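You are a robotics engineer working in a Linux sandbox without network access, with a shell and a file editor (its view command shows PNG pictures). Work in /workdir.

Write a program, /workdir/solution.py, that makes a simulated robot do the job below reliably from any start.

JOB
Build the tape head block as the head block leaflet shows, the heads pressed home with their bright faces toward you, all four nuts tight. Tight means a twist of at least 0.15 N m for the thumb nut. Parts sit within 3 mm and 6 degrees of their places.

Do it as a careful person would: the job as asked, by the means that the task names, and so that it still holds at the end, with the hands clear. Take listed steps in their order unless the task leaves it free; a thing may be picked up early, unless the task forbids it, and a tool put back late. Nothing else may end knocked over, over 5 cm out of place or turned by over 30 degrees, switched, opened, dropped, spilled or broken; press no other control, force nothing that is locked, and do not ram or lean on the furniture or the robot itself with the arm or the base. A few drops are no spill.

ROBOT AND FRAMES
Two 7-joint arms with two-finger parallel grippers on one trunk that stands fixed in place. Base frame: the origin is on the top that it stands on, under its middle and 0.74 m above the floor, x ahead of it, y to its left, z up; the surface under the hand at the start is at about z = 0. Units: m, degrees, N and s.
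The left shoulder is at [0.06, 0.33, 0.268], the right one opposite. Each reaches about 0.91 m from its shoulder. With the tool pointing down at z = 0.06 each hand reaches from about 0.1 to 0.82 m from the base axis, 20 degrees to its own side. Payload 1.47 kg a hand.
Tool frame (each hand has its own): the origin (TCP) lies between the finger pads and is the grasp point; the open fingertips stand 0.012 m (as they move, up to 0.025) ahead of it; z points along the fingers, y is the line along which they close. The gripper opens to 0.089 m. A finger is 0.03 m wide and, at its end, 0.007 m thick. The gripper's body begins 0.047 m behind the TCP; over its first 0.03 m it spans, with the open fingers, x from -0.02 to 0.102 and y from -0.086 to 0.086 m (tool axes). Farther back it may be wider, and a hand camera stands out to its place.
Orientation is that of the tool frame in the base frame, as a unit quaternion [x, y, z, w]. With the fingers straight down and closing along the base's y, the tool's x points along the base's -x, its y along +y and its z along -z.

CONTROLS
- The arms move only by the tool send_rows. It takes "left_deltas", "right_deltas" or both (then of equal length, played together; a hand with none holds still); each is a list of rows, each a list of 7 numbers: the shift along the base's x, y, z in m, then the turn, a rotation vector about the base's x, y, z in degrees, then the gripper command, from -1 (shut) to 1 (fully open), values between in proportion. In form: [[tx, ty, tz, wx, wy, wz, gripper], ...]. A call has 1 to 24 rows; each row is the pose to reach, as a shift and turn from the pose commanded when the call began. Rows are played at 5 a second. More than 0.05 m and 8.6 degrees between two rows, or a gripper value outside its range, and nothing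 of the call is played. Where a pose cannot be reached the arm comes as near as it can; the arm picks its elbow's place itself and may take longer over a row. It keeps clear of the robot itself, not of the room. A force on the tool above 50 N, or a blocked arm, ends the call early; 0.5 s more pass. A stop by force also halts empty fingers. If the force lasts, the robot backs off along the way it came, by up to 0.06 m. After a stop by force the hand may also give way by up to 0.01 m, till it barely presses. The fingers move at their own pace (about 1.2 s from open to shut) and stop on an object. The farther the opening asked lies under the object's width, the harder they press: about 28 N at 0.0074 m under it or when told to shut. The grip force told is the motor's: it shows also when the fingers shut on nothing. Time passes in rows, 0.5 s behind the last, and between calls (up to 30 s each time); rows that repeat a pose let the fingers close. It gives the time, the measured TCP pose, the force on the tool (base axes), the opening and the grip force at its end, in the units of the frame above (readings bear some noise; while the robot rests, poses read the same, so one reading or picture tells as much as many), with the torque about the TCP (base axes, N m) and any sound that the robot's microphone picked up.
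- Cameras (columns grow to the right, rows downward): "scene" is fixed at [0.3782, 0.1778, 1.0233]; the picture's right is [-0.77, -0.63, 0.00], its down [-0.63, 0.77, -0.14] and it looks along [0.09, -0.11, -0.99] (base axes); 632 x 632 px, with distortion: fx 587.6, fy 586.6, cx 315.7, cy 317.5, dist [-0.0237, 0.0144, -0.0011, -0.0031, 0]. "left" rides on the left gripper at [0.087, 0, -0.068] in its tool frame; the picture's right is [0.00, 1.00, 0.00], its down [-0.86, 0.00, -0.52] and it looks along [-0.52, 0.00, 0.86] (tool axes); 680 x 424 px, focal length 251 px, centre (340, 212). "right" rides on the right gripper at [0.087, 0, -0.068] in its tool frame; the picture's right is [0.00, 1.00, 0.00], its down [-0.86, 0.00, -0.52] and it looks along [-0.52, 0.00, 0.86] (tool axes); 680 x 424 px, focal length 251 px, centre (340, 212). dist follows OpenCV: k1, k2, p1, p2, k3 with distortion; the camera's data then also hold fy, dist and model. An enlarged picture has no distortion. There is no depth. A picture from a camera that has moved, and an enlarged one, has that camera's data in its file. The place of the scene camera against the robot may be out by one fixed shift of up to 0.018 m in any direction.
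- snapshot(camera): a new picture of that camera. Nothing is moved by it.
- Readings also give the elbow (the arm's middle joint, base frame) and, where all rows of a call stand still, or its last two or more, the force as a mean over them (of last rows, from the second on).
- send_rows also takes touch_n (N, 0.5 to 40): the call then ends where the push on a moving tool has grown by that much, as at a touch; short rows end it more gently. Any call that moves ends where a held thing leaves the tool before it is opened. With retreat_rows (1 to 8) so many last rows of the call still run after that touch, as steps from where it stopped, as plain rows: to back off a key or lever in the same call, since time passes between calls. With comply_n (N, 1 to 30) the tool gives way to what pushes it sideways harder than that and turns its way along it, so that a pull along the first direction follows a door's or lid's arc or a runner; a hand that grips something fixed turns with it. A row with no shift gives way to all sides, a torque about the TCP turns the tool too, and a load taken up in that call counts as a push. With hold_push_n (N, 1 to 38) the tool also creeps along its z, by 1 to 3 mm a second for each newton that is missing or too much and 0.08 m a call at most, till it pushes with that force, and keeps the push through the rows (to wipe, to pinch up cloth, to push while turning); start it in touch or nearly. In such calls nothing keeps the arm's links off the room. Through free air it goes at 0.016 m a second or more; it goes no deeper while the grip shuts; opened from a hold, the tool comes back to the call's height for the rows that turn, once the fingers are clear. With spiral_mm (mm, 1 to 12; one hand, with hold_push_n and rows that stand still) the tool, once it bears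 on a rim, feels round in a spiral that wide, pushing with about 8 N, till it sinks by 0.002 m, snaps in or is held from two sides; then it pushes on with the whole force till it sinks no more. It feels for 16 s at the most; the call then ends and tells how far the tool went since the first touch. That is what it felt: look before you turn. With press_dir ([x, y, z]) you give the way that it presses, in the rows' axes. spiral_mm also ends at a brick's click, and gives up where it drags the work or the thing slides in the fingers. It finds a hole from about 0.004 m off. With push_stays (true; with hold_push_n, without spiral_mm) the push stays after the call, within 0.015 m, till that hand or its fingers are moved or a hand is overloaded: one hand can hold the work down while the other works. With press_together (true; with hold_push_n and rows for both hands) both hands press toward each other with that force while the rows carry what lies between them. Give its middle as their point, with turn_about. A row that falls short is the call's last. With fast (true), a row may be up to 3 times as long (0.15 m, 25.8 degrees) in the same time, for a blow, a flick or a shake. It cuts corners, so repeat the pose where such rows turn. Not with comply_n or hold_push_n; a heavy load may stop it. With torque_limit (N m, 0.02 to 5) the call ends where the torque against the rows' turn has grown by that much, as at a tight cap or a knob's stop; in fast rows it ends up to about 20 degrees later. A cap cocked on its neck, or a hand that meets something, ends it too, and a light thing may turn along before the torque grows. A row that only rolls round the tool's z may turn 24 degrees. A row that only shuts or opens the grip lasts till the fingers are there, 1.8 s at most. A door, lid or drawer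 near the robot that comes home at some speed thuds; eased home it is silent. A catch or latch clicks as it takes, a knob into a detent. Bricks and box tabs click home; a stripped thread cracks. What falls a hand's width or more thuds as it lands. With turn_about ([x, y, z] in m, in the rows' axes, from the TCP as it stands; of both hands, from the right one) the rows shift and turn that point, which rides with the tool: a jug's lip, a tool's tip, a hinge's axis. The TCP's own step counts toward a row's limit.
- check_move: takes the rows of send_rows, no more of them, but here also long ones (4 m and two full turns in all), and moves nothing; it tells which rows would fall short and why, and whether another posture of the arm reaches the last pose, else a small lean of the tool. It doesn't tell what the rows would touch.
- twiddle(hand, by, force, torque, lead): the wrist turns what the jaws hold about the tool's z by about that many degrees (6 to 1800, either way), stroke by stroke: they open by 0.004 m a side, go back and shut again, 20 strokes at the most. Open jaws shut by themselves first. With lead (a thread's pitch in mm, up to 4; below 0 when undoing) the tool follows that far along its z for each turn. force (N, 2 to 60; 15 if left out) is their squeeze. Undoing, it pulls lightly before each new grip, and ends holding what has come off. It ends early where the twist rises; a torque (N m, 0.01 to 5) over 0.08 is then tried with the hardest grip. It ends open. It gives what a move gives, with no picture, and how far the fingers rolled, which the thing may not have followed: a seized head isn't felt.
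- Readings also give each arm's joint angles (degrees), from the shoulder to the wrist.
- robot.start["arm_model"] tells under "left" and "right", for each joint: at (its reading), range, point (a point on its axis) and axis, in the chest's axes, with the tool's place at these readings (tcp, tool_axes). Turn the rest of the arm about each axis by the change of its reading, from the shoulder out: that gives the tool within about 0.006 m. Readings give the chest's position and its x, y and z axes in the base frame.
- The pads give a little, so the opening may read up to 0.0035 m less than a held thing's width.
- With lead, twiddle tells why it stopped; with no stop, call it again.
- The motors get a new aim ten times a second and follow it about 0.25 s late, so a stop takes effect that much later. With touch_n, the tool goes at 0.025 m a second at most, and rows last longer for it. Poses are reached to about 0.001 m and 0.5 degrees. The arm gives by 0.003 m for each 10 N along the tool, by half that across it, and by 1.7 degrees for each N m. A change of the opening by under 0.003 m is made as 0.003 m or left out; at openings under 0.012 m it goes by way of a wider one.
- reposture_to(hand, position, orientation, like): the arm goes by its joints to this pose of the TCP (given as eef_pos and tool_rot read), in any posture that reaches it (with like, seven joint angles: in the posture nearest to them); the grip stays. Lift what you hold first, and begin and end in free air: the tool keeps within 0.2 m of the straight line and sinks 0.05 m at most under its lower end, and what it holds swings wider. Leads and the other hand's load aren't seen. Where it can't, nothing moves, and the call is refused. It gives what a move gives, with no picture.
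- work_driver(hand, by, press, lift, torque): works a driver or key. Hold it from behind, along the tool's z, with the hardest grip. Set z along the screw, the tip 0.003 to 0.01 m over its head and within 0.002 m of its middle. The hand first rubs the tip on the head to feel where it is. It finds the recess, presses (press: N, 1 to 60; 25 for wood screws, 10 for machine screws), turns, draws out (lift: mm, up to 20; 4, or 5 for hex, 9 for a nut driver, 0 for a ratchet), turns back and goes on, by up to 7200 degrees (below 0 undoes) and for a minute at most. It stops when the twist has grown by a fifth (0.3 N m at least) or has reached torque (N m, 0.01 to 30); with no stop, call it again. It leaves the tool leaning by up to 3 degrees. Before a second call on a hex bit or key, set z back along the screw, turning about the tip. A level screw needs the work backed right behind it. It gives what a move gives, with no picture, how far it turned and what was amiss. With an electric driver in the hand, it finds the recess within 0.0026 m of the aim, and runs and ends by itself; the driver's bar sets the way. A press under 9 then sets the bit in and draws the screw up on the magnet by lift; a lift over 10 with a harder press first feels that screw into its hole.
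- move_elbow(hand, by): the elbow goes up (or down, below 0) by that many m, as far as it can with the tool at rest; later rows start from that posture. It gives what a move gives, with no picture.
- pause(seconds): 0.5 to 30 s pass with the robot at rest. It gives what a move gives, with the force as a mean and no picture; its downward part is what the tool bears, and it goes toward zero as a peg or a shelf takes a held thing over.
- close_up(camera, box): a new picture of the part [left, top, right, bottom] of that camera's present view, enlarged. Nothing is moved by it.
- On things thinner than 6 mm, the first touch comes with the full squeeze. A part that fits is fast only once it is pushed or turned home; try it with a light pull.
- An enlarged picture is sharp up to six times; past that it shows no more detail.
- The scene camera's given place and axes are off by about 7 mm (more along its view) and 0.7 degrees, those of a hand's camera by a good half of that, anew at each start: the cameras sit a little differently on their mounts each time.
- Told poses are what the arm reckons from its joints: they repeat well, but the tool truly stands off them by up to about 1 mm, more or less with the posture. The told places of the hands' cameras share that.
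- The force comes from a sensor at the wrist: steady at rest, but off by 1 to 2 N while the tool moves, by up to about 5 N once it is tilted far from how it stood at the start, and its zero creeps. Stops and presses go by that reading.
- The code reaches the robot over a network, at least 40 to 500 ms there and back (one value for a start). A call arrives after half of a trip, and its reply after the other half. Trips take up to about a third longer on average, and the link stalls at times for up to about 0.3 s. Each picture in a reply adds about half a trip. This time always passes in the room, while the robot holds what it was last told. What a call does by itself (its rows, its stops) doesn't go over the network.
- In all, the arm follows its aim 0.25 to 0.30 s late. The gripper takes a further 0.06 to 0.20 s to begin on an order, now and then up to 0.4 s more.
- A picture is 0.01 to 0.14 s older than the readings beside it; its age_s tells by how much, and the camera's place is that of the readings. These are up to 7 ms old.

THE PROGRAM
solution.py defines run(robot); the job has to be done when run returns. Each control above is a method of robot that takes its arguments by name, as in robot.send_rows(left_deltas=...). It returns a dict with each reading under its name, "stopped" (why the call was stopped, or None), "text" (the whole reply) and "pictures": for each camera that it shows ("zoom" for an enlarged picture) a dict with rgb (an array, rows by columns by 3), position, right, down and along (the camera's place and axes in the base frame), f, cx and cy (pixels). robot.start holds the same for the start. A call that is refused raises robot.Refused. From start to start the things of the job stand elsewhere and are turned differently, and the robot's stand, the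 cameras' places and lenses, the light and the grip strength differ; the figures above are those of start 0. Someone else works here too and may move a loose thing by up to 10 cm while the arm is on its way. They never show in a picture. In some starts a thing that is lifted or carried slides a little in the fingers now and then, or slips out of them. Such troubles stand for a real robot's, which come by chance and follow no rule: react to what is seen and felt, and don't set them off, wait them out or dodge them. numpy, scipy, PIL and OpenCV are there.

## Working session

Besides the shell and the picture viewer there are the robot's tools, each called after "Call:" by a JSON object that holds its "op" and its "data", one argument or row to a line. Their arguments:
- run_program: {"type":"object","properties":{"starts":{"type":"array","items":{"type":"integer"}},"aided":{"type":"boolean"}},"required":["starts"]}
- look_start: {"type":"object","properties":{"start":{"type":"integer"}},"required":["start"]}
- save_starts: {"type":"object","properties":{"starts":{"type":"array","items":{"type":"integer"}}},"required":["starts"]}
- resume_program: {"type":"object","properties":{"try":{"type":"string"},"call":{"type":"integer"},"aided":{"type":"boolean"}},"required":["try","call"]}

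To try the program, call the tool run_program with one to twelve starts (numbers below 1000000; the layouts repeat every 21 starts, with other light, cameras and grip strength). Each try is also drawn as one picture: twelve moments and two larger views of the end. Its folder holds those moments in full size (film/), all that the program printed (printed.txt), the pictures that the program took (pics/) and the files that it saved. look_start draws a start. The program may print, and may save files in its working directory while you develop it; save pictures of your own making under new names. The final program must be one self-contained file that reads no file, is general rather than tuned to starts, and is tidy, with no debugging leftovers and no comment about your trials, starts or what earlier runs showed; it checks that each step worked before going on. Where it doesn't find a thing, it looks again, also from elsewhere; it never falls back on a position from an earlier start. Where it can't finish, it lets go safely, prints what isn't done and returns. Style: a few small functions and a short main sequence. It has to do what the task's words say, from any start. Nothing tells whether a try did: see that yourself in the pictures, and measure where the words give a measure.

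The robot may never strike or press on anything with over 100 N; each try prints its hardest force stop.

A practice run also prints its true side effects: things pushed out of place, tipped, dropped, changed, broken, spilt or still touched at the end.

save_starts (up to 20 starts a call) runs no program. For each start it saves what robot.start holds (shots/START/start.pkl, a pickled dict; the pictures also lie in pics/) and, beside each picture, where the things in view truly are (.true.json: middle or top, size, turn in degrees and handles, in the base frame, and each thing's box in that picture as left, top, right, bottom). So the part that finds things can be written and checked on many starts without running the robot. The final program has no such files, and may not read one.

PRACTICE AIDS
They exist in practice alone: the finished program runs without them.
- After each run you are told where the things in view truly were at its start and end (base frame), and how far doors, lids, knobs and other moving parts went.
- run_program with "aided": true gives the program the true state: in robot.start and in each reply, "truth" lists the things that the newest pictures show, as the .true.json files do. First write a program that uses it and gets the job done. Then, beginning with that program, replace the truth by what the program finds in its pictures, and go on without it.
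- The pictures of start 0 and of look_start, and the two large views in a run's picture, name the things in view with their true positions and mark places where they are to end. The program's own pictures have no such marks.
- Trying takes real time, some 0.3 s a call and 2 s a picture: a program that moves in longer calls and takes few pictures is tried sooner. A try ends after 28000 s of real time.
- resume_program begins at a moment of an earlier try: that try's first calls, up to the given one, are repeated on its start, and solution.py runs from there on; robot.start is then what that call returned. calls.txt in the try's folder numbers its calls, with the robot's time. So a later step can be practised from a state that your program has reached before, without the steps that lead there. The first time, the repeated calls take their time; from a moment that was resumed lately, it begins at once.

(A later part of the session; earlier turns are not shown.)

View /workdir/runs/002_start1/pics/000_scene.png

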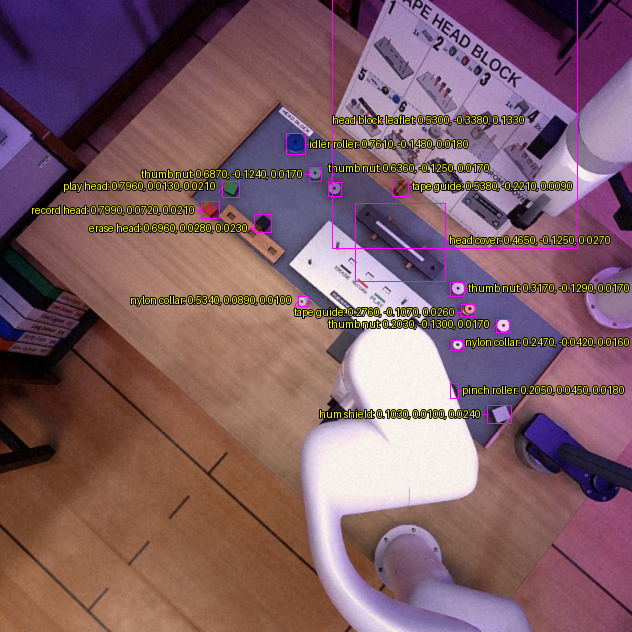

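View /workdir/shots/1/pics/000_right.png

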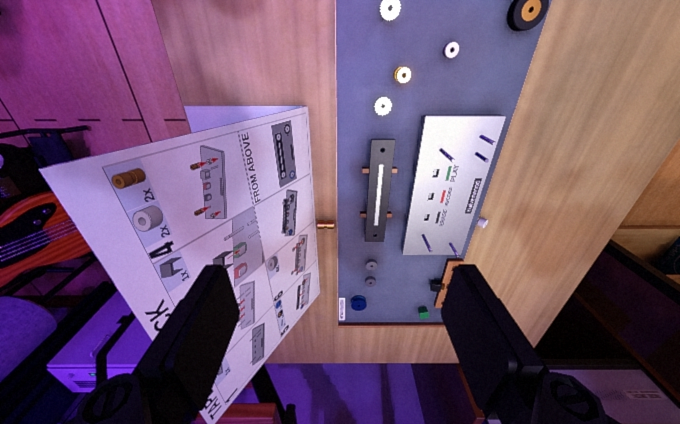

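```bash
cd /workdir; cat > dump.py <<'E'
import json,glob,sys,collections
A=collections.defaultdict(list)
for s in range(21):
    T={}
    for f in sorted(glob.glob(f'shots/{s}/pics/*.true.json')):
        d=json.load(open(f))
        for t in d['things']:
            T[(t['name'],tuple(t['centre']))]=t
    for k in sorted(T):
        t=T[k]; A[t['name']].append((s,t['centre'],t['yaw'],t['tilt'],t['foot_top_z']))
for n in A:
    print(n)
    for a in A[n]: print('   ',*a)
E
python3 dump.py
cat > solution.py <<'E'
import numpy as np
def run(robot):
    r=robot.send_rows(left_deltas=[[-0.02*i,0.035*i,0,0,0,0,1] for i in range(1,9)],right_deltas=[[-0.03*i,0.0,0.0,0,0,0,1] for i in range(1,9)])
    print(r['text'])
    robot.snapshot(camera='scene')
    for b in ([330,0,600,270],[350,0,480,130],[440,20,570,150],[330,60,460,190],[420,120,550,250],[260,200,440,380],[170,110,320,260],[420,280,580,440]):
        r=robot.close_up(camera='scene',box=b)
        print(r['text'], {k:(v if k!='rgb' else v.shape) for k,v in r['pictures']['zoom'].items()})
E
```

```text
erase head
    0 [0.729, -0.144, 0.021] 81.0 90 [0.01, 0.031]
    1 [0.696, 0.028, 0.023] 0.0 100 [0.01, 0.036]
    2 [0.807, 0.091, 0.013] -2.0 36 [-0.005, 0.031]
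    3 [0.645, 0.056, 0.029] 180.0 0 [0.014, 0.044]
    4 [0.806, -0.016, 0.021] -49.0 90 [0.01, 0.031]
    5 [0.714, -0.092, 0.021] -25.0 90 [0.01, 0.031]
    6 [0.695, -0.029, 0.021] -41.0 90 [0.01, 0.031]
    7 [0.645, 0.056, 0.029] 180.0 0 [0.014, 0.044]
    8 [0.812, -0.027, 0.021] 62.0 90 [0.01, 0.031]
    9 [0.793, -0.094, 0.021] 151.0 90 [0.01, 0.031]
    10 [0.741, -0.139, 0.021] 58.0 90 [0.01, 0.031]
    11 [0.687, 0.021, 0.02] 56.0 90 [0.009, 0.032]
    12 [0.806, 0.017, 0.021] 37.0 90 [0.01, 0.031]
    13 [0.686, -0.058, 0.021] -144.0 90 [0.01, 0.031]
    14 [0.809, -0.01, 0.021] 38.0 90 [0.01, 0.031]
    15 [0.83, 0.099, 0.015] 179.0 180 [0.0, 0.03]
    16 [0.752, -0.159, 0.021] 115.0 90 [0.01, 0.031]
    17 [0.695, -0.17, 0.021] -143.0 90 [0.01, 0.031]
    18 [0.794, -0.038, 0.021] -72.0 90 [0.01, 0.031]
    19 [0.779, -0.049, 0.021] 92.0 90 [0.01, 0.031]
head block leaflet
    0 [0.465, -0.332, 0.133] 180.0 0 [0.0, 0.265]
    1 [0.53, -0.338, 0.133] -180.0 0 [0.0, 0.265]
    2 [0.457, -0.33, 0.133] -178.0 0 [0.0, 0.265]
    3 [0.481, -0.338, 0.133] 179.0 0 [0.0, 0.265]
    4 [0.436, -0.345, 0.133] 180.0 0 [0.0, 0.265]
    6 [0.485, -0.34, 0.133] 179.0 0 [0.0, 0.265]
    7 [0.427, -0.341, 0.133] -180.0 0 [0.0, 0.265]
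    9 [0.466, -0.33, 0.133] -179.0 0 [0.0, 0.265]
    10 [0.437, -0.341, 0.133] -179.0 0 [0.0, 0.265]
    11 [0.475, -0.34, 0.133] -179.0 0 [0.0, 0.265]
    12 [0.581, -0.334, 0.133] -178.0 0 [0.0, 0.265]
    13 [0.453, -0.333, 0.133] -179.0 0 [0.0, 0.265]
    16 [0.416, -0.329, 0.133] -178.0 0 [0.0, 0.265]
    17 [0.471, -0.34, 0.133] -179.0 0 [0.0, 0.265]
    18 [0.476, -0.339, 0.133] 180.0 0 [0.0, 0.265]
    19 [0.414, -0.331, 0.133] -178.0 0 [0.0, 0.265]
head cover
    0 [0.465, -0.125, 0.027] 180.0 0 [0.022, 0.031]
    1 [0.465, -0.125, 0.027] 180.0 0 [0.022, 0.031]
    2 [0.465, -0.125, 0.027] 180.0 0 [0.022, 0.031]
    3 [0.465, -0.125, 0.027] 180.0 0 [0.022, 0.031]
    4 [0.465, -0.125, 0.027] 180.0 0 [0.022, 0.031]
    5 [0.465, -0.125, 0.027] 180.0 0 [0.022, 0.031]
    6 [0.465, -0.125, 0.027] 180.0 0 [0.022, 0.031]
    7 [0.465, -0.125, 0.027] 180.0 0 [0.022, 0.031]
    8 [0.465, -0.125, 0.027] 180.0 0 [0.022, 0.031]
    9 [0.465, -0.125, 0.027] 180.0 0 [0.022, 0.031]
    10 [0.465, -0.125, 0.027] 180.0 0 [0.022, 0.031]
    11 [0.465, -0.125, 0.027] 180.0 0 [0.022, 0.031]
    12 [0.515, -0.125, 0.027] 180.0 0 [0.022, 0.031]
    13 [0.465, -0.125, 0.027] 180.0 0 [0.022, 0.031]
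    14 [0.465, -0.125, 0.027] 180.0 0 [0.022, 0.031]
    15 [0.465, -0.125, 0.027] 180.0 0 [0.022, 0.031]
    16 [0.465, -0.125, 0.027] 180.0 0 [0.022, 0.031]
    17 [0.465, -0.125, 0.027] 180.0 0 [0.022, 0.031]
    18 [0.465, -0.125, 0.027] 180.0 0 [0.022, 0.031]
    19 [0.465, -0.125, 0.027] 180.0 0 [0.022, 0.031]
hum shield
    0 [0.188, -0.063, 0.024] 155.0 0 [0.01, 0.037]
    1 [0.103, 0.01, 0.024] 62.0 0 [0.01, 0.037]
    2 [0.152, -0.01, 0.024] 4.0 0 [0.01, 0.037]
    3 [0.115, -0.066, 0.024] -145.0 0 [0.01, 0.037]
    4 [0.419, 0.108, 0.013] -7.0 90 [0.0, 0.026]
    5 [0.18, -0.091, 0.024] 95.0 0 [0.01, 0.037]
    6 [0.168, -0.03, 0.024] -1.0 0 [0.01, 0.037]
    7 [0.138, 0.058, 0.024] 125.0 0 [0.01, 0.037]
    8 [0.179, -0.115, 0.024] 46.0 0 [0.01, 0.037]
    9 [0.316, 0.111, 0.014] -22.0 90 [0.0, 0.028]
    10 [0.21, -0.087, 0.024] 3.0 0 [0.01, 0.037]
    11 [0.43, 0.097, 0.018] 164.0 27 [0.0, 0.036]
    12 [0.189, 0.043, 0.024] 121.0 0 [0.01, 0.037]
    13 [0.156, 0.044, 0.024] 94.0 0 [0.01, 0.037]
    14 [0.11, 0.029, 0.024] -103.0 0 [0.01, 0.037]
    15 [0.118, 0.06, 0.024] 150.0 0 [0.01, 0.037]
    16 [0.28, 0.051, 0.024] 180.0 0 [0.01, 0.037]
    17 [0.135, -0.098, 0.024] -152.0 0 [0.01, 0.037]
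    18 [0.11, -0.031, 0.024] 179.0 0 [0.01, 0.037]
    19 [0.135, -0.075, 0.024] -2.0 0 [0.01, 0.037]
idler roller
    0 [0.687, -0.048, 0.018] -119.0 0 [0.01, 0.026]
    1 [0.761, -0.148, 0.018] 151.0 0 [0.01, 0.026]
    2 [0.735, -0.116, 0.018] -162.0 0 [0.01, 0.026]
    3 [0.748, -0.151, 0.018] -124.0 0 [0.01, 0.026]
    4 [0.782, -0.075, 0.018] -71.0 0 [0.01, 0.026]
    5 [0.788, -0.087, 0.018] 101.0 0 [0.01, 0.026]
    6 [0.826, -0.026, 0.018] -49.0 0 [0.01, 0.026]
    7 [0.704, -0.107, 0.018] -169.0 0 [0.01, 0.026]
    8 [0.826, 0.053, 0.018] -165.0 0 [0.01, 0.026]
    9 [0.743, -0.11, 0.018] 159.0 0 [0.01, 0.026]
    10 [0.648, -0.007, 0.018] -52.0 0 [0.01, 0.026]
    11 [0.703, -0.035, 0.018] 117.0 0 [0.01, 0.026]
    12 [0.861, -0.101, 0.018] -120.0 0 [0.01, 0.026]
    13 [0.805, -0.017, 0.018] 46.0 0 [0.01, 0.026]
    14 [0.646, 0.007, 0.018] 133.0 0 [0.01, 0.026]
    15 [0.809, -0.046, 0.018] -22.0 0 [0.01, 0.026]
    16 [0.694, -0.11, 0.018] 31.0 0 [0.01, 0.026]
    17 [0.755, -0.127, 0.018] -150.0 0 [0.01, 0.026]
    18 [0.807, 0.059, 0.018] 48.0 0 [0.01, 0.026]
    19 [0.741, -0.124, 0.018] 141.0 0 [0.01, 0.026]
nylon collar
    0 [0.263, 0.003, 0.016] -165.0 0 [0.01, 0.022]
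    0 [0.676, 0.017, 0.016] 9.0 0 [0.01, 0.022]
    1 [0.247, -0.042, 0.016] -130.0 0 [0.01, 0.022]
    1 [0.534, 0.089, 0.01] -170.0 41 [-0.001, 0.022]
    2 [0.234, -0.042, 0.016] -38.0 0 [0.01, 0.022]
    2 [0.791, -0.127, 0.016] -38.0 0 [0.01, 0.022]
    3 [0.263, -0.041, 0.016] 19.0 0 [0.01, 0.022]
    3 [0.802, 0.022, 0.016] -97.0 0 [0.01, 0.022]
    4 [0.258, -0.048, 0.016] 91.0 0 [0.01, 0.022]
    4 [0.606, 0.078, 0.016] -170.0 0 [0.01, 0.022]
    5 [0.221, -0.049, 0.016] -117.0 0 [0.01, 0.022]
    5 [0.724, -0.164, 0.016] -58.0 0 [0.01, 0.022]
    6 [0.264, 0.04, 0.016] 97.0 0 [0.01, 0.022]
    6 [0.748, -0.119, 0.016] 7.0 0 [0.01, 0.022]
    7 [0.23, -0.01, 0.016] 180.0 0 [0.01, 0.022]
    7 [0.709, -0.172, 0.016] -152.0 0 [0.01, 0.022]
    8 [0.249, -0.047, 0.016] -58.0 0 [0.01, 0.022]
    8 [0.73, -0.057, 0.016] 106.0 0 [0.01, 0.022]
    9 [0.209, -0.009, 0.016] 164.0 0 [0.01, 0.022]
    9 [0.546, 0.095, 0.009] 176.0 90 [-0.004, 0.022]
    10 [0.217, -0.045, 0.016] -52.0 0 [0.01, 0.022]
    10 [0.739, -0.058, 0.016] 56.0 0 [0.01, 0.022]
    11 [0.204, -0.021, 0.016] -13.0 0 [0.01, 0.022]
    11 [0.795, 0.059, 0.016] 121.0 0 [0.01, 0.022]
    12 [0.308, -0.031, 0.016] -107.0 0 [0.01, 0.022]
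    12 [0.744, -0.178, 0.016] -174.0 0 [0.01, 0.022]
    13 [0.218, -0.056, 0.016] 76.0 0 [0.01, 0.022]
    13 [0.641, 0.02, 0.016] -126.0 0 [0.01, 0.022]
    14 [0.23, -0.01, 0.016] 180.0 0 [0.01, 0.022]
    14 [0.717, -0.137, 0.016] 164.0 0 [0.01, 0.022]
    15 [0.22, -0.019, 0.016] 162.0 0 [0.01, 0.022]
    15 [0.737, -0.087, 0.016] -114.0 0 [0.01, 0.022]
    16 [0.24, -0.053, 0.016] -41.0 0 [0.01, 0.022]
    16 [0.68, 0.008, 0.016] 72.0 0 [0.01, 0.022]
    17 [0.254, 0.04, 0.016] 108.0 0 [0.01, 0.022]
    17 [0.639, 0.017, 0.016] 39.0 0 [0.01, 0.022]
    18 [0.242, 0.012, 0.016] -93.0 0 [0.01, 0.022]
    18 [0.613, 0.089, 0.01] 15.0 41 [-0.002, 0.022]
    19 [0.216, -0.049, 0.016] -109.0 0 [0.01, 0.022]
    19 [0.629, 0.019, 0.016] -122.0 0 [0.01, 0.022]
pinch roller
    0 [0.205, 0.045, 0.018] 180.0 0 [0.01, 0.026]
    1 [0.205, 0.045, 0.018] 180.0 0 [0.01, 0.026]
    2 [0.205, 0.045, 0.018] 180.0 0 [0.01, 0.026]
    3 [0.205, 0.045, 0.018] 180.0 0 [0.01, 0.026]
    4 [0.205, 0.045, 0.018] 180.0 0 [0.01, 0.026]
    5 [0.205, 0.045, 0.018] 180.0 0 [0.01, 0.026]
    6 [0.205, 0.045, 0.018] 180.0 0 [0.01, 0.026]
    7 [0.205, 0.045, 0.018] 180.0 0 [0.01, 0.026]
    8 [0.205, 0.045, 0.018] 180.0 0 [0.01, 0.026]
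    9 [0.252, 0.047, 0.018] 82.0 0 [0.01, 0.026]
    10 [0.252, 0.047, 0.018] 122.0 0 [0.01, 0.026]
    11 [0.205, 0.045, 0.018] 180.0 0 [0.01, 0.026]
    12 [0.284, 0.049, 0.018] 42.0 0 [0.01, 0.026]
    13 [0.205, 0.045, 0.018] 180.0 0 [0.01, 0.026]
    14 [0.205, 0.045, 0.018] 180.0 0 [0.01, 0.026]
    15 [0.234, 0.05, 0.018] -55.0 0 [0.01, 0.026]
    16 [0.205, 0.045, 0.018] 180.0 0 [0.01, 0.026]
    17 [0.205, 0.045, 0.018] -180.0 0 [0.01, 0.026]
    18 [0.256, -0.06, 0.018] 15.0 0 [0.01, 0.026]
    19 [0.228, 0.04, 0.018] 45.0 0 [0.01, 0.026]
play head
    0 [0.828, -0.02, 0.021] 78.0 90 [0.01, 0.031]
    1 [0.796, 0.013, 0.021] -74.0 90 [0.01, 0.031]
    2 [0.822, -0.024, 0.02] 154.0 90 [0.009, 0.032]
    3 [0.771, -0.044, 0.021] 5.0 90 [0.01, 0.031]
    4 [0.706, -0.043, 0.021] -3.0 90 [0.01, 0.031]
    5 [0.469, 0.101, 0.011] 70.0 90 [0.0, 0.022]
    6 [0.521, 0.103, 0.011] 93.0 90 [0.0, 0.022]
    7 [0.83, -0.04, 0.021] -151.0 90 [0.01, 0.031]
    8 [0.66, 0.014, 0.021] 51.0 90 [0.01, 0.031]
    9 [0.82, 0.053, 0.021] 178.0 90 [0.01, 0.031]
    10 [0.705, 0.019, 0.021] 106.0 90 [0.01, 0.031]
    11 [0.793, -0.126, 0.02] 91.0 90 [0.009, 0.032]
    12 [0.713, 0.019, 0.021] -125.0 90 [0.01, 0.031]
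    13 [0.61, 0.099, 0.015] 150.0 180 [0.0, 0.03]
    14 [0.828, 0.041, 0.021] -94.0 90 [0.01, 0.031]
    15 [0.805, 0.011, 0.021] -36.0 90 [0.01, 0.031]
    16 [0.768, -0.115, 0.021] -122.0 90 [0.01, 0.031]
    17 [0.802, -0.044, 0.021] 2.0 90 [0.01, 0.031]
    18 [0.759, -0.132, 0.021] -109.0 90 [0.01, 0.031]
    19 [0.848, 0.101, 0.011] -86.0 90 [0.0, 0.022]
record head
    0 [0.739, 0.007, 0.021] 24.0 90 [0.01, 0.031]
    1 [0.799, 0.072, 0.021] -96.0 90 [0.01, 0.031]
    2 [0.655, 0.003, 0.02] -166.0 90 [0.009, 0.032]
    3 [0.817, -0.036, 0.021] 87.0 90 [0.01, 0.031]
    4 [0.713, -0.008, 0.021] -89.0 90 [0.01, 0.031]
    5 [0.787, 0.073, 0.023] 100.0 99 [0.009, 0.036]
    6 [0.745, -0.07, 0.021] 114.0 90 [0.01, 0.031]
    7 [0.743, -0.03, 0.021] 66.0 90 [0.01, 0.031]
    8 [0.698, -0.181, 0.021] -101.0 90 [0.01, 0.031]
    9 [0.831, -0.023, 0.022] -66.0 94 [0.006, 0.037]
    10 [0.824, -0.062, 0.021] 17.0 90 [0.01, 0.031]
    11 [0.773, -0.049, 0.02] -38.0 90 [0.009, 0.032]
    12 [0.79, -0.148, 0.021] 168.0 90 [0.01, 0.031]
    13 [0.83, 0.052, 0.021] -38.0 90 [0.01, 0.031]
    14 [0.442, 0.111, 0.011] 80.0 90 [0.0, 0.022]
    15 [0.53, 0.091, 0.011] 91.0 90 [-0.001, 0.022]
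    16 [0.814, -0.064, 0.021] -6.0 90 [0.01, 0.031]
    17 [0.805, 0.035, 0.021] 174.0 90 [0.01, 0.031]
    18 [0.636, 0.018, 0.021] 69.0 90 [0.01, 0.031]
    19 [0.45, 0.091, 0.01] 90.0 90 [-0.001, 0.022]
tape guide
    0 [0.275, -0.063, 0.026] -1.0 0 [0.01, 0.041]
    0 [0.594, -0.171, 0.026] 30.0 0 [0.01, 0.041]
    1 [0.276, -0.107, 0.026] -88.0 0 [0.01, 0.041]
    1 [0.538, -0.221, 0.009] 0.0 90 [-0.002, 0.02]
    2 [0.335, -0.102, 0.026] 53.0 0 [0.01, 0.041]
    2 [0.619, -0.17, 0.026] -133.0 0 [0.01, 0.041]
    3 [0.479, -0.179, 0.026] 83.0 0 [0.01, 0.041]
    3 [0.57, -0.192, 0.026] -175.0 0 [0.01, 0.041]
    4 [0.248, -0.09, 0.026] -154.0 0 [0.01, 0.041]
    4 [0.645, -0.01, 0.026] 180.0 0 [0.01, 0.041]
    5 [0.267, -0.085, 0.026] -79.0 0 [0.01, 0.041]
    5 [0.645, -0.01, 0.026] 180.0 0 [0.01, 0.041]
    6 [0.252, -0.145, 0.026] 177.0 0 [0.01, 0.041]
    6 [0.398, -0.197, 0.026] -1.0 0 [0.01, 0.041]
    7 [0.275, -0.153, 0.026] -86.0 0 [0.01, 0.041]
    7 [0.539, -0.179, 0.026] 12.0 0 [0.01, 0.041]
    8 [0.3, -0.137, 0.026] -142.0 0 [0.01, 0.041]
    8 [0.625, -0.034, 0.026] -5.0 0 [0.01, 0.041]
    9 [0.428, -0.171, 0.026] -19.0 0 [0.01, 0.041]
    9 [0.667, -0.163, 0.026] 42.0 0 [0.01, 0.041]
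    10 [0.432, -0.182, 0.026] -172.0 0 [0.01, 0.041]
    10 [0.518, -0.175, 0.026] -24.0 0 [0.01, 0.041]
    11 [0.286, -0.154, 0.026] -162.0 0 [0.01, 0.041]
    11 [0.424, -0.197, 0.026] 168.0 0 [0.01, 0.041]
    12 [0.382, -0.196, 0.026] 174.0 0 [0.01, 0.041]
    12 [0.496, -0.167, 0.026] 169.0 0 [0.01, 0.041]
    13 [0.485, -0.219, 0.009] -179.0 90 [-0.002, 0.02]
    13 [0.591, -0.105, 0.026] 178.0 0 [0.01, 0.041]
    14 [0.5, -0.216, 0.009] 180.0 90 [-0.002, 0.02]
    14 [0.678, -0.119, 0.026] -128.0 0 [0.01, 0.041]
    15 [0.285, -0.01, 0.026] 180.0 0 [0.01, 0.041]
    15 [0.332, -0.146, 0.026] -64.0 0 [0.01, 0.041]
    16 [0.349, -0.187, 0.026] -171.0 0 [0.01, 0.041]
    16 [0.474, -0.19, 0.026] 5.0 0 [0.01, 0.041]
    17 [0.275, -0.147, 0.026] -172.0 0 [0.01, 0.041]
    17 [0.648, -0.125, 0.026] 84.0 0 [0.01, 0.041]
    18 [0.311, -0.164, 0.026] -32.0 0 [0.01, 0.041]
    18 [0.609, -0.094, 0.026] -77.0 0 [0.01, 0.041]
    19 [0.292, -0.122, 0.026] 170.0 0 [0.01, 0.041]
    19 [0.592, -0.13, 0.026] -4.0 0 [0.01, 0.041]
thumb nut
    0 [0.164, -0.13, 0.017] 85.0 0 [0.01, 0.024]
    0 [0.46, -0.197, 0.017] -76.0 0 [0.01, 0.024]
    0 [0.618, -0.096, 0.017] 129.0 0 [0.01, 0.024]
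    0 [0.792, -0.13, 0.017] 172.0 0 [0.01, 0.024]
    1 [0.203, -0.13, 0.017] 16.0 0 [0.01, 0.024]
    1 [0.317, -0.129, 0.017] -133.0 0 [0.01, 0.024]
    1 [0.636, -0.125, 0.017] -156.0 0 [0.01, 0.024]
    1 [0.687, -0.124, 0.017] -160.0 0 [0.01, 0.024]
    2 [0.119, 0.089, 0.011] -165.0 47 [-0.005, 0.027]
    2 [0.294, -0.02, 0.017] -93.0 0 [0.01, 0.024]
    2 [0.522, -0.185, 0.017] 21.0 0 [0.01, 0.024]
    2 [0.736, -0.168, 0.017] -169.0 0 [0.01, 0.024]
    3 [0.197, -0.088, 0.017] 70.0 0 [0.01, 0.024]
    3 [0.337, -0.182, 0.017] -134.0 0 [0.01, 0.024]
    3 [0.665, -0.174, 0.017] -9.0 0 [0.01, 0.024]
    3 [0.69, -0.012, 0.017] 59.0 0 [0.01, 0.024]
    4 [0.15, -0.009, 0.017] 147.0 0 [0.01, 0.024]
    4 [0.51, -0.177, 0.017] -145.0 0 [0.01, 0.024]
    4 [0.628, -0.135, 0.017] 171.0 0 [0.01, 0.024]
    4 [0.695, -0.153, 0.017] 105.0 0 [0.01, 0.024]
    5 [0.157, 0.066, 0.017] -171.0 0 [0.01, 0.024]
    5 [0.357, -0.186, 0.017] 18.0 0 [0.01, 0.024]
    5 [0.673, -0.169, 0.017] 95.0 0 [0.01, 0.024]
    5 [0.814, -0.028, 0.017] 89.0 0 [0.01, 0.024]
    6 [0.098, -0.004, 0.017] 53.0 0 [0.01, 0.024]
    6 [0.327, -0.142, 0.017] 37.0 0 [0.01, 0.024]
    6 [0.681, -0.126, 0.017] -17.0 0 [0.01, 0.024]
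    6 [0.723, 0.022, 0.017] 160.0 0 [0.01, 0.024]
    7 [0.141, -0.021, 0.017] -35.0 0 [0.01, 0.024]
    7 [0.424, -0.198, 0.017] 94.0 0 [0.01, 0.024]
    7 [0.609, -0.12, 0.017] 86.0 0 [0.01, 0.024]
    7 [0.773, 0.015, 0.017] -48.0 0 [0.01, 0.024]
    8 [0.192, -0.051, 0.017] -176.0 0 [0.01, 0.024]
    8 [0.458, -0.184, 0.017] -170.0 0 [0.01, 0.024]
    8 [0.521, -0.182, 0.017] -67.0 0 [0.01, 0.024]
    8 [0.805, -0.106, 0.017] -101.0 0 [0.01, 0.024]
    9 [0.11, -0.057, 0.017] 107.0 0 [0.01, 0.024]
    9 [0.312, -0.101, 0.017] 119.0 0 [0.01, 0.024]
    9 [0.562, -0.197, 0.017] -34.0 0 [0.01, 0.024]
    9 [0.704, -0.038, 0.017] -120.0 0 [0.01, 0.024]
    10 [0.124, 0.053, 0.017] 172.0 0 [0.01, 0.024]
    10 [0.319, -0.142, 0.017] 148.0 0 [0.01, 0.024]
    10 [0.635, -0.113, 0.017] -125.0 0 [0.01, 0.024]
    10 [0.796, -0.119, 0.017] 154.0 0 [0.01, 0.024]
    11 [0.237, -0.123, 0.017] 130.0 0 [0.01, 0.024]
    11 [0.321, -0.11, 0.017] 126.0 0 [0.01, 0.024]
    11 [0.633, -0.117, 0.017] -48.0 0 [0.01, 0.024]
    11 [0.705, -0.169, 0.017] -69.0 0 [0.01, 0.024]
    12 [0.192, -0.066, 0.017] 22.0 0 [0.01, 0.024]
    12 [0.619, -0.185, 0.017] 42.0 0 [0.01, 0.024]
    12 [0.695, -0.075, 0.017] 180.0 0 [0.01, 0.024]
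    12 [0.74, -0.121, 0.017] 12.0 0 [0.01, 0.024]
    13 [0.137, -0.08, 0.017] -157.0 0 [0.01, 0.024]
    13 [0.384, -0.174, 0.017] 33.0 0 [0.01, 0.024]
    13 [0.635, -0.153, 0.017] 64.0 0 [0.01, 0.024]
    13 [0.778, -0.113, 0.017] 118.0 0 [0.01, 0.024]
    14 [0.185, -0.099, 0.017] -138.0 0 [0.01, 0.024]
    14 [0.452, -0.21, 0.011] -100.0 44 [-0.005, 0.026]
    14 [0.595, -0.118, 0.017] 115.0 0 [0.01, 0.024]
    14 [0.787, -0.136, 0.017] -24.0 0 [0.01, 0.024]
    15 [0.231, -0.15, 0.017] 79.0 0 [0.01, 0.024]
    15 [0.287, -0.16, 0.017] -160.0 0 [0.01, 0.024]
    15 [0.394, -0.21, 0.011] -130.0 43 [-0.006, 0.028]
    15 [0.692, -0.162, 0.017] -142.0 0 [0.01, 0.024]
    16 [0.299, -0.089, 0.017] 167.0 0 [0.01, 0.024]
    16 [0.363, 0.088, 0.011] 111.0 53 [-0.005, 0.028]
    16 [0.6, -0.118, 0.017] 46.0 0 [0.01, 0.024]
    16 [0.773, 0.024, 0.017] -54.0 0 [0.01, 0.024]
    17 [0.103, 0.055, 0.017] -75.0 0 [0.01, 0.024]
    17 [0.414, -0.196, 0.017] -7.0 0 [0.01, 0.024]
    17 [0.641, -0.036, 0.017] 127.0 0 [0.01, 0.024]
    17 [0.683, 0.015, 0.017] -79.0 0 [0.01, 0.024]
    18 [0.256, 0.061, 0.017] -157.0 0 [0.01, 0.024]
    18 [0.532, -0.208, 0.012] -31.0 54 [-0.007, 0.03]
    18 [0.582, -0.181, 0.017] -127.0 0 [0.01, 0.024]
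    18 [0.72, -0.067, 0.017] 22.0 0 [0.01, 0.024]
    19 [0.233, -0.131, 0.017] 89.0 0 [0.01, 0.024]
    19 [0.271, -0.024, 0.017] -31.0 0 [0.01, 0.024]
    19 [0.655, -0.143, 0.017] 33.0 0 [0.01, 0.024]
    19 [0.801, 0.031, 0.017] -27.0 0 [0.01, 0.024]
head block plate
    5 [0.465, -0.005, 0.045] 180.0 0 [0.01, 0.08]
    8 [0.465, -0.005, 0.045] 180.0 0 [0.01, 0.08]
    14 [0.465, -0.005, 0.045] 180.0 0 [0.01, 0.08]
    15 [0.465, -0.005, 0.045] 180.0 0 [0.01, 0.08]
```

Call:
{"op": "save_starts", "data": {
  "starts": [20,21,22,23,42]
}}

```text
shots/20: start.pkl, pics/000_scene.true.json, pics/000_right.true.json, pics/000_left.true.json
shots/21: start.pkl, pics/000_scene.true.json, pics/000_right.true.json, pics/000_left.true.json
shots/22: start.pkl, pics/000_scene.true.json, pics/000_right.true.json, pics/000_left.true.json
shots/23: start.pkl, pics/000_scene.true.json, pics/000_right.true.json, pics/000_left.true.json
shots/42: start.pkl, pics/000_scene.true.json, pics/000_right.true.json, pics/000_left.true.json
```

Call:
{"op": "run_program", "data": {
  "starts": [1],
  "aided": true
}}

```text
start 1: the program ran to its end; ended at 6 s after 10 calls; force stops 0; side effects: none; picture: runs/004_start1/film.png
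truly, at the start (base frame, m): hum shield middle [0.103, 0.01, 0.024], turned 62.0 degrees; tape guide middle [0.538, -0.221, 0.009], turned 0.0 degrees; nylon collar middle [0.534, 0.089, 0.01], turned -170.0 degrees; tape guide middle [0.276, -0.107, 0.026], turned -88.0 degrees; nylon collar middle [0.247, -0.042, 0.016], turned -130.0 degrees; idler roller middle [0.761, -0.148, 0.018], turned 151.0 degrees; pinch roller middle [0.205, 0.045, 0.018], turned 180.0 degrees; head cover middle [0.465, -0.125, 0.027], turned 180.0 degrees; erase head middle [0.696, 0.028, 0.023], turned 0.0 degrees; record head middle [0.799, 0.072, 0.021], turned -96.0 degrees; play head middle [0.796, 0.013, 0.021], turned -74.0 degrees; thumb nut middle [0.687, -0.124, 0.017], turned -160.0 degrees; thumb nut middle [0.203, -0.13, 0.017], turned 16.0 degrees; thumb nut middle [0.636, -0.125, 0.017], turned -156.0 degrees; thumb nut middle [0.317, -0.129, 0.017], turned -133.0 degrees; head block leaflet middle [0.53, -0.338, 0.133], turned -180.0 degrees
truly, at the end (base frame, m): hum shield middle [0.103, 0.01, 0.024], turned 62.0 degrees; tape guide middle [0.538, -0.221, 0.009], turned 0.0 degrees; nylon collar middle [0.534, 0.089, 0.01], turned -170.0 degrees; tape guide middle [0.276, -0.107, 0.026], turned -88.0 degrees; nylon collar middle [0.247, -0.042, 0.016], turned -130.0 degrees; idler roller middle [0.761, -0.148, 0.018], turned 151.0 degrees; pinch roller middle [0.205, 0.045, 0.018], turned 180.0 degrees; head cover middle [0.465, -0.125, 0.027], turned 180.0 degrees; erase head middle [0.696, 0.028, 0.023], turned 0.0 degrees; record head middle [0.799, 0.072, 0.021], turned -96.0 degrees; play head middle [0.796, 0.013, 0.021], turned -74.0 degrees; thumb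 nut middle [0.687, -0.124, 0.017], turned -160.0 degrees; thumb nut middle [0.203, -0.13, 0.017], turned 16.0 degrees; thumb nut middle [0.636, -0.125, 0.017], turned -156.0 degrees; thumb nut middle [0.317, -0.129, 0.017], turned -133.0 degrees
682]
chest axes: [[1.0, 0.0, 0.0], [0.0, 1.0, 0.0], [0.0, 0.0, 1.0]]
2.30 times; it has an f, cx and cy of its own {'position': array([0.3909, 0.2017, 1.0489]), 'right': array([-0.7515, -0.6598,  0.    ]), 'down': array([-0.6533,  0.7441, -0.1395]), 'along': array([ 0.092 , -0.1048, -0.9902]), 'f': 1196.3, 'cx': -33.1, 'cy': 740.7, 'age_s': 0.109, 'rgb': (632, 632, 3)}
4.78 times; it has an f, cx and cy of its own {'position': array([0.3909, 0.2017, 1.0489]), 'right': array([-0.7515, -0.6598,  0.    ]), 'down': array([-0.6533,  0.7441, -0.1395]), 'along': array([ 0.092 , -0.1048, -0.9902]), 'f': 2481.1, 'cx': -164.4, 'cy': 1530.7, 'age_s': 0.101, 'rgb': (632, 632, 3)}
4.75 times; it has an f, cx and cy of its own {'position': array([0.3909, 0.2017, 1.0489]), 'right': array([-0.7515, -0.6598,  0.    ]), 'down': array([-0.6533,  0.7441, -0.1395]), 'along': array([ 0.092 , -0.1048, -0.9902]), 'f': 2468.9, 'cx': -594.5, 'cy': 1430.9, 'age_s': 0.094, 'rgb': (632, 632, 3)}
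4.80 times; it has an f, cx and cy of its own {'position': array([0.3909, 0.2017, 1.0489]), 'right': array([-0.7515, -0.6598,  0.    ]), 'down': array([-0.6533,  0.7441, -0.1395]), 'along': array([ 0.092 , -0.1048, -0.9902]), 'f': 2491.9, 'cx': -68.6, 'cy': 1244.7, 'age_s': 0.097, 'rgb': (632, 632, 3)}
4.78 times; it has an f, cx and cy of its own {'position': array([0.3909, 0.2017, 1.0489]), 'right': array([-0.7515, -0.6598,  0.    ]), 'down': array([-0.6533,  0.7441, -0.1395]), 'along': array([ 0.092 , -0.1048, -0.9902]), 'f': 2481.1, 'cx': -499.7, 'cy': 953.7, 'age_s': 0.103, 'rgb': (632, 632, 3)}
3.49 times; it has an f, cx and cy of its own {'position': array([0.3909, 0.2017, 1.0489]), 'right': array([-0.7515, -0.6598,  0.    ]), 'down': array([-0.6533,  0.7441, -0.1395]), 'along': array([ 0.092 , -0.1048, -0.9902]), 'f': 1814.7, 'cx': 195.0, 'cy': 412.3, 'age_s': 0.095, 'rgb': (632, 632, 3)}
4.19 times; it has an f, cx and cy of its own {'position': array([0.3909, 0.2017, 1.0489]), 'right': array([-0.7515, -0.6598,  0.    ]), 'down': array([-0.6533,  0.7441, -0.1395]), 'along': array([ 0.092 , -0.1048, -0.9902]), 'f': 2177.8, 'cx': 611.6, 'cy': 873.2, 'age_s': 0.118, 'rgb': (632, 632, 3)}
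3.88 times; it has an f, cx and cy of its own {'position': array([0.3909, 0.2017, 1.0489]), 'right': array([-0.7515, -0.6598,  0.    ]), 'down': array([-0.6533,  0.7441, -0.1395]), 'along': array([ 0.092 , -0.1048, -0.9902]), 'f': 2015.4, 'cx': -406.0, 'cy': 148.4, 'age_s': 0.097, 'rgb': (632, 632, 3)}
```

```bash
cd /workdir; ls -R runs/004_start1 | head -50; cat runs/004_start1/calls.txt; head -c 2500 runs/004_start1/printed.txt
```

```text
runs/004_start1:
calls.txt
film
film.png
pics
printed.txt
solution.py

runs/004_start1/film:
00_0s.png
01_0s.png
02_0s.png
03_3s.png
04_3s.png
05_3s.png
06_3s.png
07_3s.png
08_3s.png
09_6s.png
10_6s.png
11_6s.png

runs/004_start1/pics:
000_left.json
000_left.png
000_right.json
000_right.png
000_scene.json
000_scene.png
002_scene.json
002_scene.png
003_zoom.json
003_zoom.png
004_zoom.json
004_zoom.png
005_zoom.json
005_zoom.png
006_zoom.json
006_zoom.png
007_zoom.json
007_zoom.png
008_zoom.json
008_zoom.png
009_zoom.json
009_zoom.png
010_zoom.json
010_zoom.png
1 3.1 s send_rows
2 3.2 s snapshot
3 3.5 s close_up
4 3.8 s close_up
5 4.0 s close_up
6 4.3 s close_up
7 4.5 s close_up
8 4.8 s close_up
9 5.1 s close_up
10 5.4 s close_up
clock: 3.1
left_eef_pos: [0.2019, 0.4268, 0.3441]
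left_tool_rot: [0.0, 1.0, 0.002, -0.001]
left_ft_force: [0.4, -0.1, 0.1]
left_torque: [0.01, 0.05, 0.0]
left_width: 0.0888
left_grasp_force: 0.0
left_joint angles: [42.5, -78.8, -24.7, 137.2, -27.6, 117.7, -156.2]
left_elbow: [-0.1299, 0.5339, 0.372]
right_eef_pos: [0.1002, -0.1942, 0.3608]
right_tool_rot: [0.0, 1.0, 0.0, 0.0]
right_ft_force: [0.4, 0.0, 0.1]
right_torque: [0.0, 0.06, -0.01]
right_width: 0.0888
right_grasp_force: 0.0
right_joint angles: [63.1, -65.1, 3.8, 139.0, 3.6, 106.0, -114.3]
right_elbow: [-0.053, -0.546, 0.4389]
left joints allow a turn about the tool's z of: [100.0, -360.0]
right joints allow a turn about the tool's z of: [260.0, -150.0]
chest position: [0.0, 0.0001, 0.2682]
chest axes: [[1.0, 0.0, 0.0], [0.0, 1.0, 0.0], [0.0, 0.0, 1.0]]
2.30 times; it has an f, cx and cy of its own {'position': array([0.3909, 0.2017, 1.0489]), 'right': array([-0.7515, -0.6598,  0.    ]), 'down': array([-0.6533,  0.7441, -0.1395]), 'along': array([ 0.092 , -0.1048, -0.9902]), 'f': 1196.3, 'cx': -33.1, 'cy': 740.7, 'age_s': 0.109, 'rgb': (632, 632, 3)}
4.78 times; it has an f, cx and cy of its own {'position': array([0.3909, 0.2017, 1.0489]), 'right': array([-0.7515, -0.6598,  0.    ]), 'down': array([-0.6533,  0.7441, -0.1395]), 'along': array([ 0.092 , -0.1048, -0.9902]), 'f': 2481.1, 'cx': -164.4, 'cy': 1530.7, 'age_s': 0.101, 'rgb': (632, 632, 3)}
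4.75 times; it has an f, cx and cy of its own {'position': array([0.3909, 0.2017, 1.0489]), 'right': array([-0.7515, -0.6598,  0.    ]), 'down': array([-0.6533,  0.7441, -0.1395]), 'along': array([ 0.092 , -0.1048, -0.9902]), 'f': 2468.9, 'cx': -594.5, 'cy': 1430.9, 'age_s': 0.094, 'rgb': (632, 632, 3)}
4.80 times; it has an f, cx and cy of its own {'position': array([0.3909, 0.2017, 1.0489]), 'right': array([-0.7515, -0.6598,  0.    ]), 'down': array([-0.6533,  0.7441, -0.1395]), 'along': array([ 0.092 , -0.1048, -0.9902]), 'f': 2491.9, 'cx': -68.6, 'cy': 1244.7, 'age_s': 0.097, 'rgb': (632, 632, 3)}
4.78 times; it has an f, cx and cy of its own {'position': array([0.3909, 0.2017, 1.0489]), 'right': array([-0.7515, -0.6598,  0.    ]), 'down': array([-0.6533,  0.7441, -0.1395]), 'along': array([ 0.092 , -0.1048, -0.9902]), 'f': 2481.1, 'cx': -499.7, 'cy': 953.7, 'age_s': 0.103, 'rgb': (632, 632, 3)}
3.49 times; it has an f, cx and cy of its own {'position': array([0.3909, 0.2017, 1.0489]), 'right': array([-0.7515, -0.6598,  0.    ]), 'down': array([-0.65
```

View /workdir/runs/004_start1/pics/003_zoom.png

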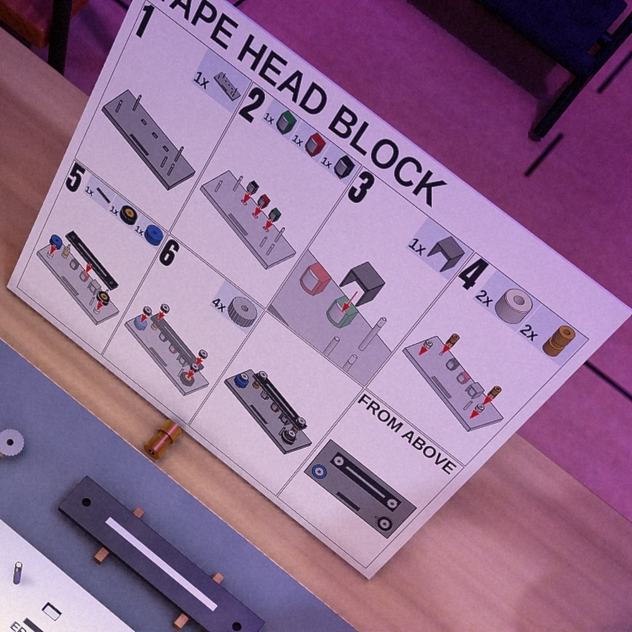

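View /workdir/runs/004_start1/pics/008_zoom.png

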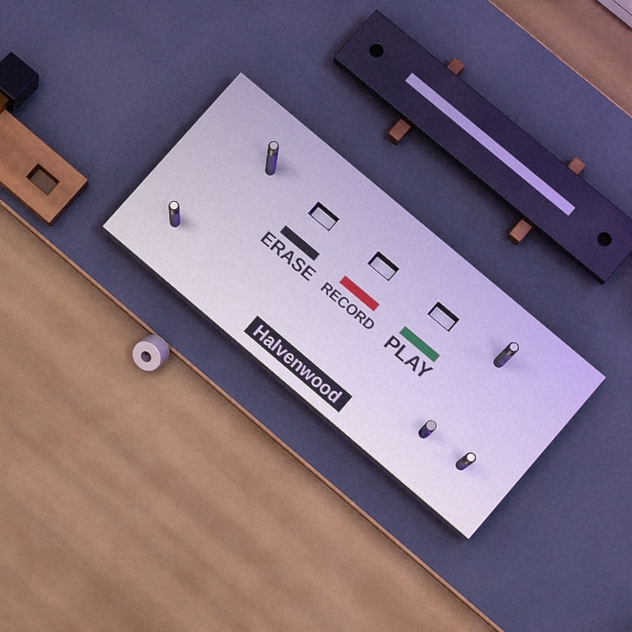

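View /workdir/runs/004_start1/pics/009_zoom.png

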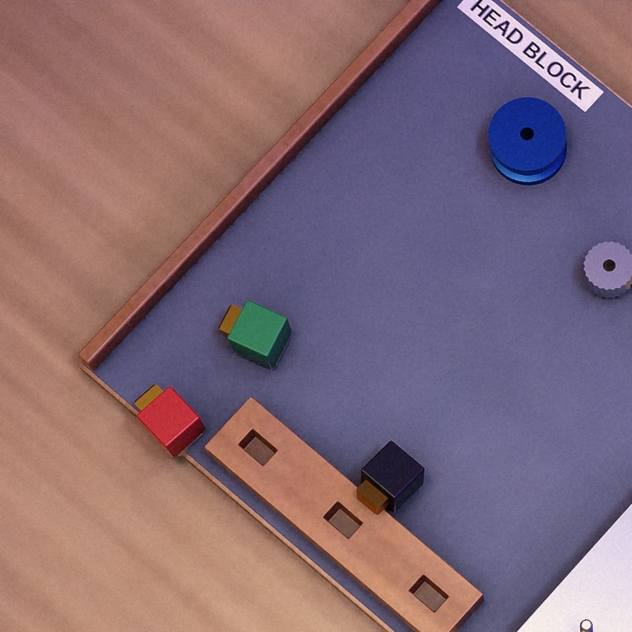

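View /workdir/runs/004_start1/film.png

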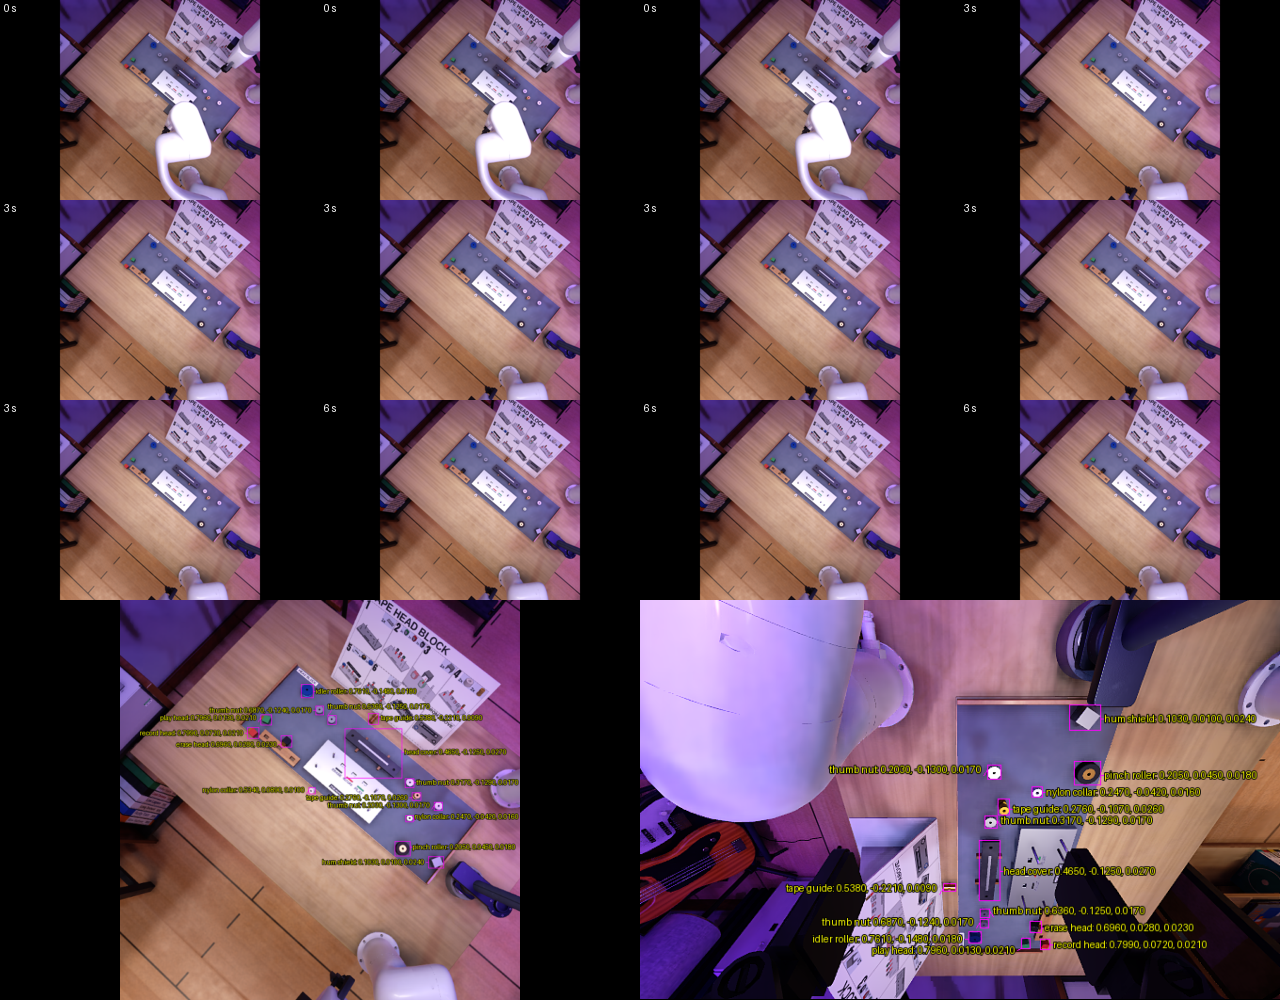

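```bash
mkdir -p /workdir/dev && cd /workdir/dev && cat > x0.py <<'E'
import numpy as np, cv2, pickle
from scipy.spatial.transform import Rotation as Rot
def toolR(z, x):
    z=np.array(z,float); z/=np.linalg.norm(z); x=np.array(x,float); x-=z*(x@z); x/=np.linalg.norm(x)
    return np.column_stack([x,np.cross(z,x),z])
class Arm:
    def __init__(s,robot,name):
        s.robot=robot; s.n=name; s.g=1.0; s.sync(robot.start)
    def sync(s,r):
        s.r=r; s.p=np.array(r[s.n+'_eef_pos'],float); s.R=Rot.from_quat(r[s.n+'_tool_rot']).as_matrix()
    def rows(s,p,R,step=0.045,astep=8):
        d=np.array(p)-s.p; w=Rot.from_matrix(R@s.R.T).as_rotvec(degrees=True)
        n=int(max(1,np.ceil(np.linalg.norm(d)/step),np.ceil(np.linalg.norm(w)/astep)))
        return d,w,n
    def go(s,p,R=None,g=None,step=0.045,astep=8,**kw):
        R=s.R if R is None else R
        if g is not None: s.g=g
        while True:
            d,w,n=s.rows(p,R,step,astep); m=min(n,24)
            rows=[[*(d*i/n),*(w*i/n),s.g] for i in range(1,m+1)]
            r=s.robot.send_rows(**{s.n+'_deltas':[[float(v) for v in x] for x in rows]},**kw)
            s.r=r
            if r['stopped']:
                print('STOP',r['stopped']); s.sync(r); return r
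            s.p=s.p+d*m/n; s.R=Rot.from_rotvec(w*m/n,degrees=True).as_matrix()@s.R
            if m==n:
                e=np.array(r[s.n+'_eef_pos'])-s.p
                if np.linalg.norm(e)>0.003: print('short',e, r['text']); s.sync(r)
                return r
def zoom_at(robot,arm,pt,half):
    pic=robot.snapshot(camera=arm)['pictures'][arm] if not isinstance(arm,dict) else arm
def proj(pic,P):
    d=np.array(P,float)-pic['position']
    return np.array([pic['cx']+pic['f']*(d@pic['right'])/(d@pic['along']),pic['cy']+pic['f']*(d@pic['down'])/(d@pic['along'])])
def campic(arm):
    return dict(position=arm.p+arm.R@[0.087,0,-0.068],right=arm.R@[0,1,0],down=arm.R@[-0.855,0,-0.519],along=arm.R@[-0.519,0,0.855],f=251.4,cx=340,cy=212)
def zoom(robot,arm,P,half):
    u,v=proj(campic(arm),P)
    h=half*424/680
    box=[int(u-half),int(v-h),int(u+half),int(v+h)]
    return robot.close_up(camera=arm.n,box=box)
E
cat x0.py > ../solution.py; cat >> ../solution.py <<'E'
def run(robot):
    L=Arm(robot,'left'); Rr=Arm(robot,'right')
    Rr.go([0.12,-0.25,0.38])
    R=Rot.from_euler('x',-35,degrees=True).as_matrix()@toolR([0,0,-1],[0,1,0])
    r=L.go([0.53,-0.05,0.2],R)
    print(r['text'])
    robot.snapshot(camera='left')
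    for row,(y,z) in enumerate([(-0.305,0.17),(-0.265,0.06)]):
        for x in (0.68,0.58,0.48,0.38):
            L.go([x,-0.12,z+0.02 if row==0 else 0.13],R)
            zoom(robot,L,[x,y,z],110)
    R=toolR([0,0,-1],[0,1,0])
    L.go([0.5,0.02,0.2],R)
    r=L.go([0.465,0.0,0.13],R)
    robot.snapshot(camera='left')
    zoom(robot,L,[0.55,0,0.04],100)
    zoom(robot,L,[0.38,0,0.04],100)
    zoom(robot,L,[0.465,-0.02,0.02],100)
    print(r['text'])
E
```

```text
(no output)
```

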